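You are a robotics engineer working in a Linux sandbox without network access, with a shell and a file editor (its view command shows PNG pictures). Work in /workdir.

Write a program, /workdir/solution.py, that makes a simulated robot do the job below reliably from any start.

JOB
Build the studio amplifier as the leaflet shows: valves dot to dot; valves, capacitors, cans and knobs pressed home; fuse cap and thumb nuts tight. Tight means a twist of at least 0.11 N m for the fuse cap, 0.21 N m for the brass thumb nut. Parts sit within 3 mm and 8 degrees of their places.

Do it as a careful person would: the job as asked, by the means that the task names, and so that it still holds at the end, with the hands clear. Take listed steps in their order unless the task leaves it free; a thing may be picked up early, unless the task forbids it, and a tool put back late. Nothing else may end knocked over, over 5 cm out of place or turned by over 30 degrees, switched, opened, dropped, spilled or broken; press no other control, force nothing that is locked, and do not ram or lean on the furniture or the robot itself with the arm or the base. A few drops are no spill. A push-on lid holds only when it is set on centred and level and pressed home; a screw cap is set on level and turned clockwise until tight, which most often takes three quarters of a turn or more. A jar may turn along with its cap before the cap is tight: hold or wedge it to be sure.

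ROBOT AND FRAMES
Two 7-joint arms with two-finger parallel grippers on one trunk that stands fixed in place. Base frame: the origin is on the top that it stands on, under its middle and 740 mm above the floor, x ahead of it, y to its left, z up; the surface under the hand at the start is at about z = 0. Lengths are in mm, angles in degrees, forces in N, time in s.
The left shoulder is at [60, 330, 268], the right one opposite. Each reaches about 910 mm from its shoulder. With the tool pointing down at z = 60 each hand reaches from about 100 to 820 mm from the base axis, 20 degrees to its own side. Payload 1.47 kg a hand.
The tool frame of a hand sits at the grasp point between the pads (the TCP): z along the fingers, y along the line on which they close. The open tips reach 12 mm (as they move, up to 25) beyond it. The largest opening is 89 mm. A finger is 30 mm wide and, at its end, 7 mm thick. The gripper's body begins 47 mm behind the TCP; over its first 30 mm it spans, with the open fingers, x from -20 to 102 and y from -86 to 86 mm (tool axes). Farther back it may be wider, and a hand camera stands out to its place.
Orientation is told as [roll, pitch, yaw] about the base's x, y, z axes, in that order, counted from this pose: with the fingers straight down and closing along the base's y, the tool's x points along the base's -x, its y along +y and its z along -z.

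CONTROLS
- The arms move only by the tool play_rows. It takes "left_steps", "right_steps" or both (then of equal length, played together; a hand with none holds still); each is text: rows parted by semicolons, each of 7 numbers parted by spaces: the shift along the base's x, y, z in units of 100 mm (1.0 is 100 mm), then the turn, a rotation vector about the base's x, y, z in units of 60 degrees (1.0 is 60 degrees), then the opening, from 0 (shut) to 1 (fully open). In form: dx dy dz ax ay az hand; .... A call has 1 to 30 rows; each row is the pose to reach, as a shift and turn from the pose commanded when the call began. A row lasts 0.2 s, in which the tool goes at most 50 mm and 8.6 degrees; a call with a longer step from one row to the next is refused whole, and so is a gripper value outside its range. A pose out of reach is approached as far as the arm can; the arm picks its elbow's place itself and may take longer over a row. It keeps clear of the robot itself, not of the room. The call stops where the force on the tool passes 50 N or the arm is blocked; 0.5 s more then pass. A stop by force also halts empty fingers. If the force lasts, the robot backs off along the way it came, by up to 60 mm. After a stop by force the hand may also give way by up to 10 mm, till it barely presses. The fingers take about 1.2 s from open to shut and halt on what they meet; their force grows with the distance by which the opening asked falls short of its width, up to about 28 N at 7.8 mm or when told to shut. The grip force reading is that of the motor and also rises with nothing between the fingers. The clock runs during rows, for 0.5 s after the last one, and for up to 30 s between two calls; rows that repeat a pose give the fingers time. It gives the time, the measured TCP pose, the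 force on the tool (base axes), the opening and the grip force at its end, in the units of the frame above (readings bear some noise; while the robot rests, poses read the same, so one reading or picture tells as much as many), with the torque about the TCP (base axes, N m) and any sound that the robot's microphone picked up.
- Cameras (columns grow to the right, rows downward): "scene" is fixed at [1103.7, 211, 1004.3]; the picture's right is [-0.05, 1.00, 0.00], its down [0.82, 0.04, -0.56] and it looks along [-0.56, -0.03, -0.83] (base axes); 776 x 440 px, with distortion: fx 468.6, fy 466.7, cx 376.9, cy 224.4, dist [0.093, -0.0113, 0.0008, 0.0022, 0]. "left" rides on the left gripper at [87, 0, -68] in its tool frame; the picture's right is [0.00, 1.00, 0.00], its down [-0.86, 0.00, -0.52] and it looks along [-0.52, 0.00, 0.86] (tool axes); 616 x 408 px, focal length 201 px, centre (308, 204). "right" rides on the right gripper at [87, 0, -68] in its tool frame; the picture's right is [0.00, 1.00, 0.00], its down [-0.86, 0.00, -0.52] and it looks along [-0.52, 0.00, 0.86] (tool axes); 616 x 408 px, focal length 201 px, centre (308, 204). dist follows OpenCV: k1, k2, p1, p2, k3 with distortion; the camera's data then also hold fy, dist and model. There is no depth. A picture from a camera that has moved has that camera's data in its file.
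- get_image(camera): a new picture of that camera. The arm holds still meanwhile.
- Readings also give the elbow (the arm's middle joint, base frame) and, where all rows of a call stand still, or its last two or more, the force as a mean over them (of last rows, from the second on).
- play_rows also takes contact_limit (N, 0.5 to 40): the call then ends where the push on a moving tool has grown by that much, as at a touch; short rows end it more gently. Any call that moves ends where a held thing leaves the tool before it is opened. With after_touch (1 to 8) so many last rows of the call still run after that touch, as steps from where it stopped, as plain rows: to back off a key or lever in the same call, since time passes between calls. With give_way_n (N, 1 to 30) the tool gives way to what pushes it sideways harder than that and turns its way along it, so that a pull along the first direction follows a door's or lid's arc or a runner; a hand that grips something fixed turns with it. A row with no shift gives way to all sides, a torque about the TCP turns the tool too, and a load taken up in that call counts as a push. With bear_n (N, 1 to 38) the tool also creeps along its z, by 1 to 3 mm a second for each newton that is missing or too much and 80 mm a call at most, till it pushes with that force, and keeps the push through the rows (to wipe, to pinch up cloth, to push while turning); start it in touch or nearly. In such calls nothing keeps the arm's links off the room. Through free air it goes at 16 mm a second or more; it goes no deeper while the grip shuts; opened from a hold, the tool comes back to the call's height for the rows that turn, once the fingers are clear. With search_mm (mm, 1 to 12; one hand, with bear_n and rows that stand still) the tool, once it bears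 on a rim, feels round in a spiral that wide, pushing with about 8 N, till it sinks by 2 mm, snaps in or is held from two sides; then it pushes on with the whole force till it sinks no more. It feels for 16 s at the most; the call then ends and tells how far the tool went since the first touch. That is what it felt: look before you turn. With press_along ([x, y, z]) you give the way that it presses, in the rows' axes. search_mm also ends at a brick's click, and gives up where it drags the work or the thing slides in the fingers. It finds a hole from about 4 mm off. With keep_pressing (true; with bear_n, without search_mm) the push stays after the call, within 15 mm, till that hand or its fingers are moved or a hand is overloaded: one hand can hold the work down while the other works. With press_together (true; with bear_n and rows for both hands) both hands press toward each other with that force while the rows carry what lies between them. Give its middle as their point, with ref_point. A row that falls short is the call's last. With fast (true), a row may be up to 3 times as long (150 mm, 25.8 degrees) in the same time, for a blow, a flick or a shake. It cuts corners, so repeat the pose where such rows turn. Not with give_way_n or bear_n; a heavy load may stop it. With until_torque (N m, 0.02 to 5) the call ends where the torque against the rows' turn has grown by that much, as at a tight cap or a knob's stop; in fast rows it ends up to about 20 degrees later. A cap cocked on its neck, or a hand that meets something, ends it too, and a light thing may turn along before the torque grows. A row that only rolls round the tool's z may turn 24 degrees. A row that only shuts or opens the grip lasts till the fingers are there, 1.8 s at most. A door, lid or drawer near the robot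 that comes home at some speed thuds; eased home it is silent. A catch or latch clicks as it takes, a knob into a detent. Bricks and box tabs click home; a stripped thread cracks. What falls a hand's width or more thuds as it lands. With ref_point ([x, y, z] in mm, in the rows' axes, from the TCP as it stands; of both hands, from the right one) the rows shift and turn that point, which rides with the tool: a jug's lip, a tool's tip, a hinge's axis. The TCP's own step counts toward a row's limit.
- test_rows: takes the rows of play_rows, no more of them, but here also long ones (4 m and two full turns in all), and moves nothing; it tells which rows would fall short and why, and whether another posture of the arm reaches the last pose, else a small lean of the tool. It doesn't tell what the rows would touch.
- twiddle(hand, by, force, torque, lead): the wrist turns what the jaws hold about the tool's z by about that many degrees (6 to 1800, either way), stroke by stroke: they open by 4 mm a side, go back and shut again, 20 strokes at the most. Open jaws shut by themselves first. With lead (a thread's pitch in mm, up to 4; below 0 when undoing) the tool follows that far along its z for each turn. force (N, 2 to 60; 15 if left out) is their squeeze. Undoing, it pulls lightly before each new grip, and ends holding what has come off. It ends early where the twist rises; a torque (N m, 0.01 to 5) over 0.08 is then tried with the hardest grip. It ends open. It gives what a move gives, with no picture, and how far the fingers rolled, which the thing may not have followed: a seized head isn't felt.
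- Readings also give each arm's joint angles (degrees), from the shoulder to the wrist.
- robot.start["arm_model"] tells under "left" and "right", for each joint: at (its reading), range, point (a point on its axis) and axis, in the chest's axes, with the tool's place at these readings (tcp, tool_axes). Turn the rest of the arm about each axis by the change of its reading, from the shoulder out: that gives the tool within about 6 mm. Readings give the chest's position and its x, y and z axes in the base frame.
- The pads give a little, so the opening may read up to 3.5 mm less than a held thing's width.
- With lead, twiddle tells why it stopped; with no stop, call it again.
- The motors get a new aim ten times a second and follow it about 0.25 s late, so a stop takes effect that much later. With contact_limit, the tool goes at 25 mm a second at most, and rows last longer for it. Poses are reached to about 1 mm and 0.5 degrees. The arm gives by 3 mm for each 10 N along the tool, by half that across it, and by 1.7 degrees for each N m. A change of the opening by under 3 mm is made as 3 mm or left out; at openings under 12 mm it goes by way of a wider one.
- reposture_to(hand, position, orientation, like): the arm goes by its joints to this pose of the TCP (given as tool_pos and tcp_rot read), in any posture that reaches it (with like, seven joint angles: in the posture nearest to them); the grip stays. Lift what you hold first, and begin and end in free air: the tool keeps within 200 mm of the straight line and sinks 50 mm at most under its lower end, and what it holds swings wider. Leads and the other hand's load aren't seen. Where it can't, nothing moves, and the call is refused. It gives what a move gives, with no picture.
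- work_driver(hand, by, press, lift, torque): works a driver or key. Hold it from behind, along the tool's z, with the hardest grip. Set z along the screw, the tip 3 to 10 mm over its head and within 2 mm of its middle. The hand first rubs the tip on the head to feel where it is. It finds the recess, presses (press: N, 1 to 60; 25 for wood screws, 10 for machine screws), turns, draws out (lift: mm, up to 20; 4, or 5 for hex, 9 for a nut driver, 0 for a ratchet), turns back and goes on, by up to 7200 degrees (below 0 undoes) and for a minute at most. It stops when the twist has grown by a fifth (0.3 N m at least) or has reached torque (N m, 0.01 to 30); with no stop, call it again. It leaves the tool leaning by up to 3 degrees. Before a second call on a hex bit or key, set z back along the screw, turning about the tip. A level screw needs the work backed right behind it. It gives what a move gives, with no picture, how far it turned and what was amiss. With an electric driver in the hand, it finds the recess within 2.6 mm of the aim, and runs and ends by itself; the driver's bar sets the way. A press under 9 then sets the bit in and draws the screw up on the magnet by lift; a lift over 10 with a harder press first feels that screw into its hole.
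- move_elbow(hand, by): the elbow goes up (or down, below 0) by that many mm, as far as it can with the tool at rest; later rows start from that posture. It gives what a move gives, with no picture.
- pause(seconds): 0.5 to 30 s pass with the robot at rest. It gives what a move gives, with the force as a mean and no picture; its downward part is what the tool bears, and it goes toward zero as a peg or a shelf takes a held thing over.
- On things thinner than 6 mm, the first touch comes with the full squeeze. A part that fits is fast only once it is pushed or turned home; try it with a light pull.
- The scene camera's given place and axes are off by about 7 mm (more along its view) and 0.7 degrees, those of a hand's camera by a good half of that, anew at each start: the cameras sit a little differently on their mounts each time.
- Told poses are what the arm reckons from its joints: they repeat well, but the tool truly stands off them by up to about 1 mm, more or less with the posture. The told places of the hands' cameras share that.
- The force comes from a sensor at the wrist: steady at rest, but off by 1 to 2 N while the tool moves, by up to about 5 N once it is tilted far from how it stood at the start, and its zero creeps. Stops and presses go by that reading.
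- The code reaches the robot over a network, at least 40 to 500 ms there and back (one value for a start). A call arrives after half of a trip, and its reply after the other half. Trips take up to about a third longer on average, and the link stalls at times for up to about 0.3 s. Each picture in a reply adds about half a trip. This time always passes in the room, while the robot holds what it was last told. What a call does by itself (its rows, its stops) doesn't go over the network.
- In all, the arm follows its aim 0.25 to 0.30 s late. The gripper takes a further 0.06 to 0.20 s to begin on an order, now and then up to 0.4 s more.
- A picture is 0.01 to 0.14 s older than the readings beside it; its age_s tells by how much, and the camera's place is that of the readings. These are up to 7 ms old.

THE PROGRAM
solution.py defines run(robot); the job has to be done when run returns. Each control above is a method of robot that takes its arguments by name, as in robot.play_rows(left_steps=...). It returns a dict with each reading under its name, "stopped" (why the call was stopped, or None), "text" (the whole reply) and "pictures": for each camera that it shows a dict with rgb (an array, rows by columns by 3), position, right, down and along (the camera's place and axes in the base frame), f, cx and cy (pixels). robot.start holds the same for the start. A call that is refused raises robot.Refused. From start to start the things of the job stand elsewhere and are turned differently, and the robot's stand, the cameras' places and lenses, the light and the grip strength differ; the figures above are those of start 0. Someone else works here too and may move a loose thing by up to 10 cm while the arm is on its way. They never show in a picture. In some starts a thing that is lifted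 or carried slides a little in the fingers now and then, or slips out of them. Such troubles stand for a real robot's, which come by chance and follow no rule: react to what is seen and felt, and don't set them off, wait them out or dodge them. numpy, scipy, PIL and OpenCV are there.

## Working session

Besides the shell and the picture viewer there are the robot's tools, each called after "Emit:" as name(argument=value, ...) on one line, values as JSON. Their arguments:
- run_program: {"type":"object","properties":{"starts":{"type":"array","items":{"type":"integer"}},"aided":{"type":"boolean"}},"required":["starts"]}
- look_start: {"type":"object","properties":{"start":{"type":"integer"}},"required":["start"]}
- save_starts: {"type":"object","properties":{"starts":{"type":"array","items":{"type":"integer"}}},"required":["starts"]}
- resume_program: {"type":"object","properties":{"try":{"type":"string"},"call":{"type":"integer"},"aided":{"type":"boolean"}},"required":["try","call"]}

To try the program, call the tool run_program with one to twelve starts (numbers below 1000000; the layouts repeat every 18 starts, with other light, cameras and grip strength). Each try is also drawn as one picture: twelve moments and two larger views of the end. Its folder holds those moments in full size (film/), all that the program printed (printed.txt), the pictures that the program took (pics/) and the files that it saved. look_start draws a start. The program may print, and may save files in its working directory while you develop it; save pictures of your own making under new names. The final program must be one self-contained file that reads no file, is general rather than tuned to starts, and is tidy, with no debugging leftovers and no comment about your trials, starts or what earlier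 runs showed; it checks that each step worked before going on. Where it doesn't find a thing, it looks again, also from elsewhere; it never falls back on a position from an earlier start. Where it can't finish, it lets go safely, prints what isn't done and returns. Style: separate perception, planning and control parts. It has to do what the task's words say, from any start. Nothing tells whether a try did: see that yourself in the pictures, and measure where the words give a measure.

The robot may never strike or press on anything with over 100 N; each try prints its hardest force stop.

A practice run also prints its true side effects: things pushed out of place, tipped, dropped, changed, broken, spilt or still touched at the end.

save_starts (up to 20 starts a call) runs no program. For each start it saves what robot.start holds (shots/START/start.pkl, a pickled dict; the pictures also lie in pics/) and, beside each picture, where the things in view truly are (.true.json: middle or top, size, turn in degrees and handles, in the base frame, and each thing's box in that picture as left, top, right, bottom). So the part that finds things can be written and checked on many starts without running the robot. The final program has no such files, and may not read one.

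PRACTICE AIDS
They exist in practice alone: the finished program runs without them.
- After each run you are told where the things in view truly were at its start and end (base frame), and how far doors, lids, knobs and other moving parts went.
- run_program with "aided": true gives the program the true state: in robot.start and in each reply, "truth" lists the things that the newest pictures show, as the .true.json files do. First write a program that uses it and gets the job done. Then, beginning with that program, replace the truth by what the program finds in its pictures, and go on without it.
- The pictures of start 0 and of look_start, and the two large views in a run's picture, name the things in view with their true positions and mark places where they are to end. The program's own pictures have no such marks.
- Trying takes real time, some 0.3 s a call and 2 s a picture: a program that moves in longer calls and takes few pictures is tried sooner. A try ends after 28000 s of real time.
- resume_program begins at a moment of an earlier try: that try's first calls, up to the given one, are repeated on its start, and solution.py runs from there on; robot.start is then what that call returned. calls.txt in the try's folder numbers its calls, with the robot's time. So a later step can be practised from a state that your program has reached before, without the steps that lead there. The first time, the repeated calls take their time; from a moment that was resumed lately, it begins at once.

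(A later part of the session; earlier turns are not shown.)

View /workdir/v/end160.png

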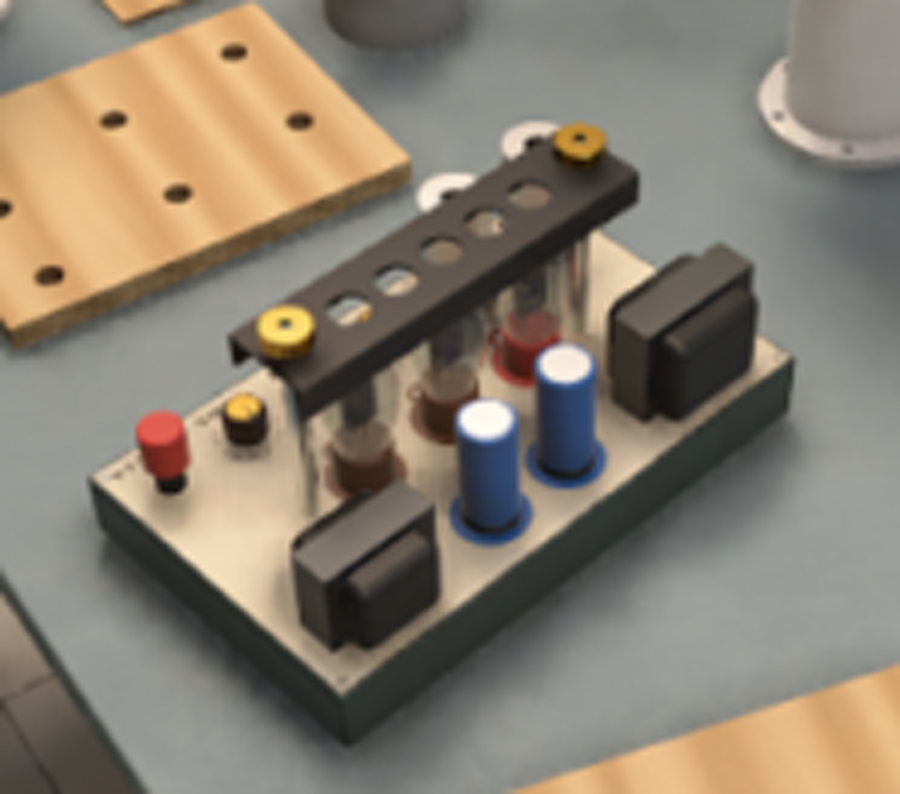

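View /workdir/runs/019_start164/film.png

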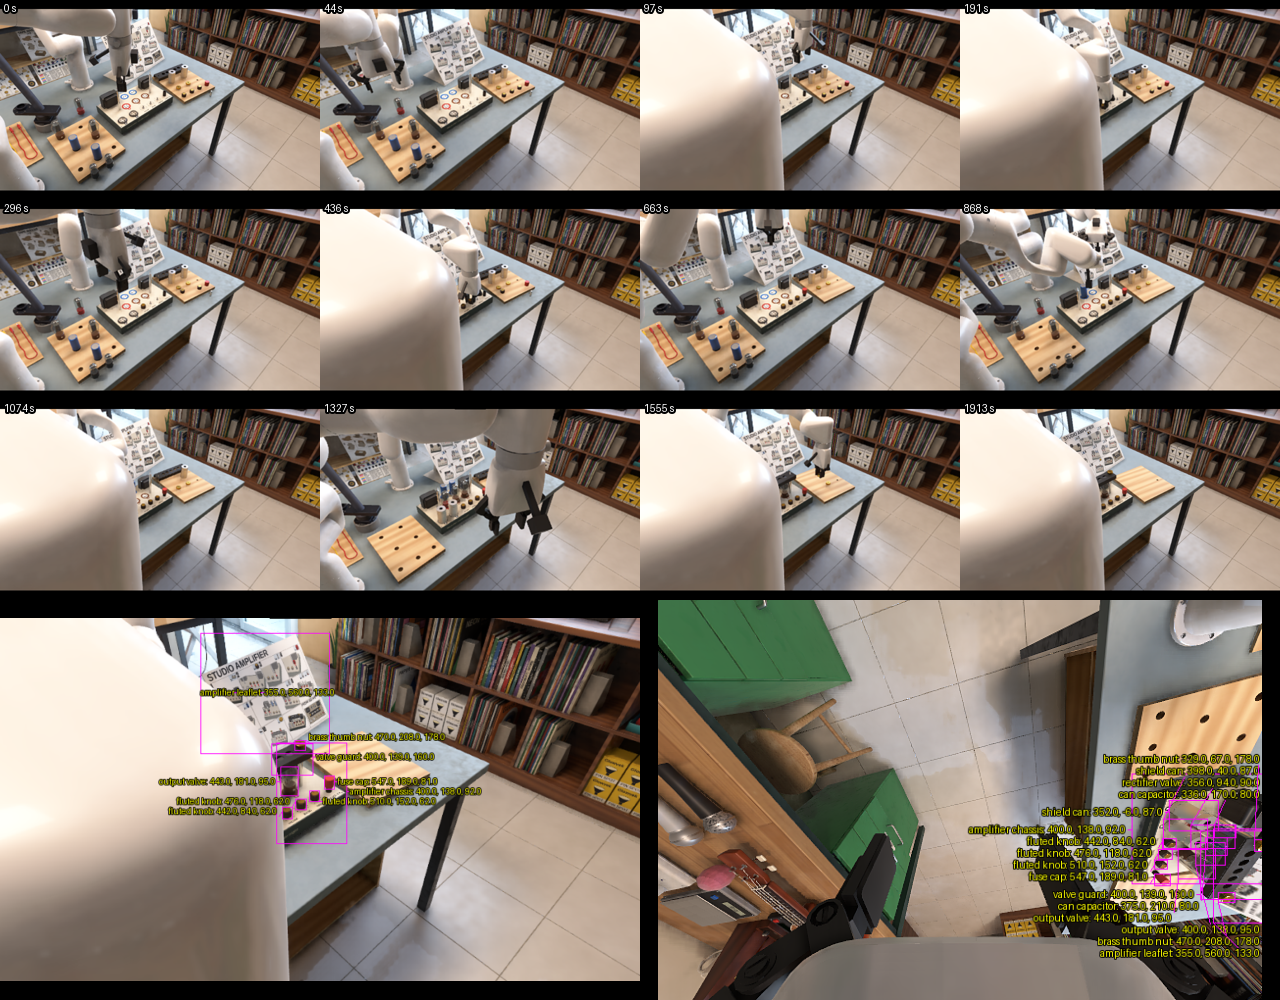

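View /workdir/runs/019_start150/film.png

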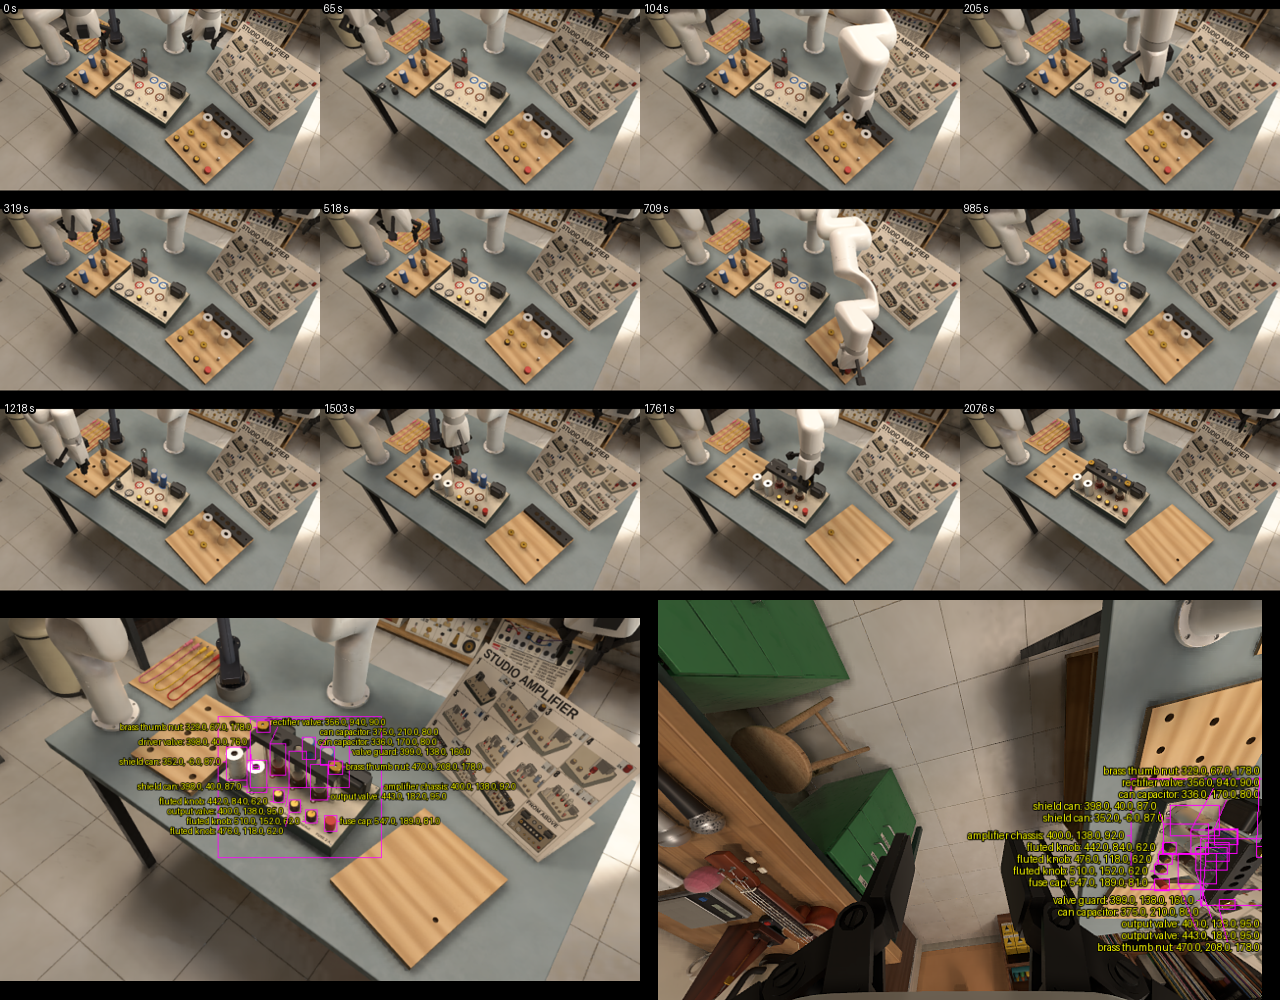

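Emit:
run_program(starts=[134,141,145], aided=true)

```text
start 134: the program ran to its end; ended at 1634 s after 897 calls; force stops 0; side effects: none; picture: runs/020_start134/film.png
truly, at the start (base frame, mm): amplifier chassis middle [400.0, 138.0, 92.0], turned 45.0 degrees; cartridge fuse middle [809.0, 272.0, 19.0], turned 89.0 degrees; valve guard middle [584.0, 421.0, 31.0], turned 57.0 degrees; can capacitor middle [279.0, -187.0, 50.0], turned 45.0 degrees; can capacitor middle [180.0, -145.0, 50.0], turned 45.0 degrees; driver valve middle [226.0, -240.0, 46.0], turned 45.0 degrees; driver valve middle [308.0, -251.0, 40.0], turned 23.0 degrees; rectifier valve middle [120.0, 25.0, 54.0], turned -134.0 degrees; output valve middle [244.0, -81.0, 65.0], turned 45.0 degrees; output valve middle [95.0, -88.0, 65.0], turned 45.0 degrees; fluted knob middle [720.0, 224.0, 29.0], turned 57.0 degrees; fluted knob middle [753.0, 274.0, 29.0], turned 57.0 degrees; fluted knob middle [786.0, 324.0, 29.0], turned 57.0 degrees; shield can middle [615.0, 328.0, 57.0], turned 57.0 degrees; shield can middle [670.0, 412.0, 57.0], turned 57.0 degrees; fuse cap middle [819.0, 375.0, 33.0], turned 57.0 degrees
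truly, at the end (base frame, mm): amplifier chassis middle [400.0, 138.0, 92.0], turned 45.0 degrees; valve guard middle [399.0, 137.0, 160.0], turned 45.0 degrees; can capacitor middle [335.0, 170.0, 80.0], turned 45.0 degrees; can capacitor middle [375.0, 209.0, 80.0], turned 45.0 degrees; driver valve middle [398.0, 40.0, 76.0], turned 45.0 degrees; rectifier valve middle [356.0, 94.0, 90.0], turned 45.0 degrees; output valve middle [443.0, 181.0, 95.0], turned 45.0 degrees; output valve middle [400.0, 137.0, 95.0], turned 45.0 degrees; fluted knob middle [442.0, 84.0, 62.0], turned 44.0 degrees; fluted knob middle [476.0, 118.0, 62.0], turned 46.0 degrees; fluted knob middle [510.0, 152.0, 62.0], turned 46.0 degrees; shield can middle [398.0, 40.0, 87.0], turned 134.0 degrees; shield can middle [352.0, -6.0, 87.0], turned 44.0 degrees; fuse cap middle [547.0, 189.0, 81.0], turned 118.0 degrees; brass thumb nut middle [470.0, 208.0, 178.0], turned 48.0 degrees; brass thumb nut middle [329.0, 67.0, 178.0], turned -37.0 degrees
Setback: the shield can slipped out of the fingers.
Setback: the thumb nut slipped out of the fingers.
The amplifier is built.

start 141: the program ran to its end; ended at 1395 s after 784 calls; force stops 0; side effects: none; picture: runs/020_start141/film.png
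truly, at the start (base frame, mm): amplifier chassis middle [400.0, 138.0, 92.0], turned 45.0 degrees; cartridge fuse middle [761.0, 356.0, 24.0], turned 34.0 degrees; valve guard middle [605.0, 435.0, 31.0], turned 34.0 degrees; can capacitor middle [279.0, -187.0, 50.0], turned 45.0 degrees; can capacitor middle [180.0, -145.0, 50.0], turned 45.0 degrees; driver valve middle [226.0, -240.0, 46.0], turned 45.0 degrees; driver valve middle [332.0, -134.0, 46.0], turned 45.0 degrees; rectifier valve middle [147.0, 136.0, 54.0], turned 163.0 degrees; output valve middle [244.0, -81.0, 65.0], turned 45.0 degrees; output valve middle [339.0, -215.0, 59.0], turned 152.0 degrees; fluted knob middle [655.0, 200.0, 29.0], turned 34.0 degrees; fluted knob middle [704.0, 234.0, 29.0], turned 34.0 degrees; fluted knob middle [754.0, 267.0, 29.0], turned 34.0 degrees; shield can middle [598.0, 337.0, 57.0], turned 34.0 degrees; shield can middle [681.0, 393.0, 57.0], turned 34.0 degrees; fuse cap middle [804.0, 301.0, 33.0], turned 34.0 degrees
truly, at the end (base frame, mm): amplifier chassis middle [400.0, 138.0, 92.0], turned 45.0 degrees; valve guard middle [400.0, 139.0, 160.0], turned 45.0 degrees; can capacitor middle [375.0, 210.0, 80.0], turned 45.0 degrees; can capacitor middle [335.0, 170.0, 80.0], turned 45.0 degrees; rectifier valve middle [356.0, 94.0, 90.0], turned 45.0 degrees; output valve middle [443.0, 182.0, 95.0], turned 45.0 degrees; output valve middle [399.0, 138.0, 95.0], turned 45.0 degrees; fluted knob middle [510.0, 152.0, 62.0], turned 45.0 degrees; fluted knob middle [442.0, 84.0, 62.0], turned 45.0 degrees; fluted knob middle [476.0, 118.0, 62.0], turned 45.0 degrees; shield can middle [352.0, -6.0, 87.0], turned 45.0 degrees; shield can middle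 [398.0, 40.0, 87.0], turned 38.0 degrees; fuse cap middle [547.0, 189.0, 81.0], turned 51.0 degrees; brass thumb nut middle [470.0, 209.0, 178.0], turned -113.0 degrees; brass thumb nut middle [329.0, 67.0, 178.0], turned -74.0 degrees; amplifier leaflet middle [442.0, 587.0, 133.0], turned 49.0 degrees
Setback: the capacitor slipped out of the fingers.
The amplifier is built.

start 145: the program ran to its end; ended at 1270 s after 722 calls; force stops 0; side effects: none; picture: runs/020_start145/film.png
truly, at the start (base frame, mm): amplifier chassis middle [414.0, 121.0, 92.0], turned 51.0 degrees; cartridge fuse middle [784.0, 372.0, 24.0], turned 37.0 degrees; valve guard middle [624.0, 442.0, 31.0], turned 37.0 degrees; can capacitor middle [409.0, -207.0, 16.0], turned -133.0 degrees; can capacitor middle [175.0, -146.0, 50.0], turned 44.0 degrees; driver valve middle [327.0, -232.0, 40.0], turned 72.0 degrees; driver valve middle [279.0, -269.0, 40.0], turned 30.0 degrees; rectifier valve middle [156.0, 132.0, 54.0], turned -87.0 degrees; output valve middle [239.0, -83.0, 65.0], turned 44.0 degrees; output valve middle [90.0, -89.0, 65.0], turned 44.0 degrees; fluted knob middle [686.0, 211.0, 29.0], turned 37.0 degrees; fluted knob middle [734.0, 247.0, 29.0], turned 37.0 degrees; fluted knob middle [782.0, 283.0, 29.0], turned 37.0 degrees; shield can middle [623.0, 345.0, 57.0], turned 37.0 degrees; shield can middle [703.0, 405.0, 57.0], turned 37.0 degrees; fuse cap middle [830.0, 319.0, 33.0], turned 37.0 degrees
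truly, at the end (base frame, mm): amplifier chassis middle [414.0, 121.0, 92.0], turned 51.0 degrees; valve guard middle [414.0, 122.0, 160.0], turned 51.0 degrees; can capacitor middle [382.0, 190.0, 80.0], turned 51.0 degrees; can capacitor middle [347.0, 147.0, 80.0], turned 51.0 degrees; rectifier valve middle [375.0, 73.0, 90.0], turned 51.0 degrees; output valve middle [453.0, 169.0, 95.0], turned 51.0 degrees; output valve middle [414.0, 121.0, 95.0], turned 51.0 degrees; fluted knob middle [461.0, 72.0, 62.0], turned 50.0 degrees; fluted knob middle [492.0, 109.0, 62.0], turned 51.0 degrees; fluted knob middle [522.0, 147.0, 62.0], turned 52.0 degrees; shield can middle [382.0, -27.0, 87.0], turned 52.0 degrees; shield can middle [422.0, 24.0, 87.0], turned 52.0 degrees; fuse cap middle [555.0, 187.0, 81.0], turned 128.0 degrees; brass thumb nut middle [477.0, 199.0, 178.0], turned 26.0 degrees; brass thumb nut middle [351.0, 43.0, 178.0], turned 71.0 degrees; amplifier leaflet middle [437.0, 591.0, 133.0], turned 29.0 degrees
The amplifier is built.
```

```bash
cd /workdir; md5sum solution.py runs/019_start150/solution.py; cat runs/019_start*/printed.txt | sort | uniq -c
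```

```text
d3984d4275fe632c972d3040cad72044  solution.py
d3984d4275fe632c972d3040cad72044  runs/019_start150/solution.py
      2 Setback: the capacitor slipped out of the fingers.
      2 Setback: the fingers missed the knob.
      1 Setback: the fingers missed the shield can.
      1 Setback: the knob slipped out of the fingers.
      1 Setback: the shield can slipped out of the fingers.
      1 Setback: the valve guard slipped out of the fingers.
      1 Setback: there is no room to put the rectifier valve in as it is held.
     12 The amplifier is built.
```

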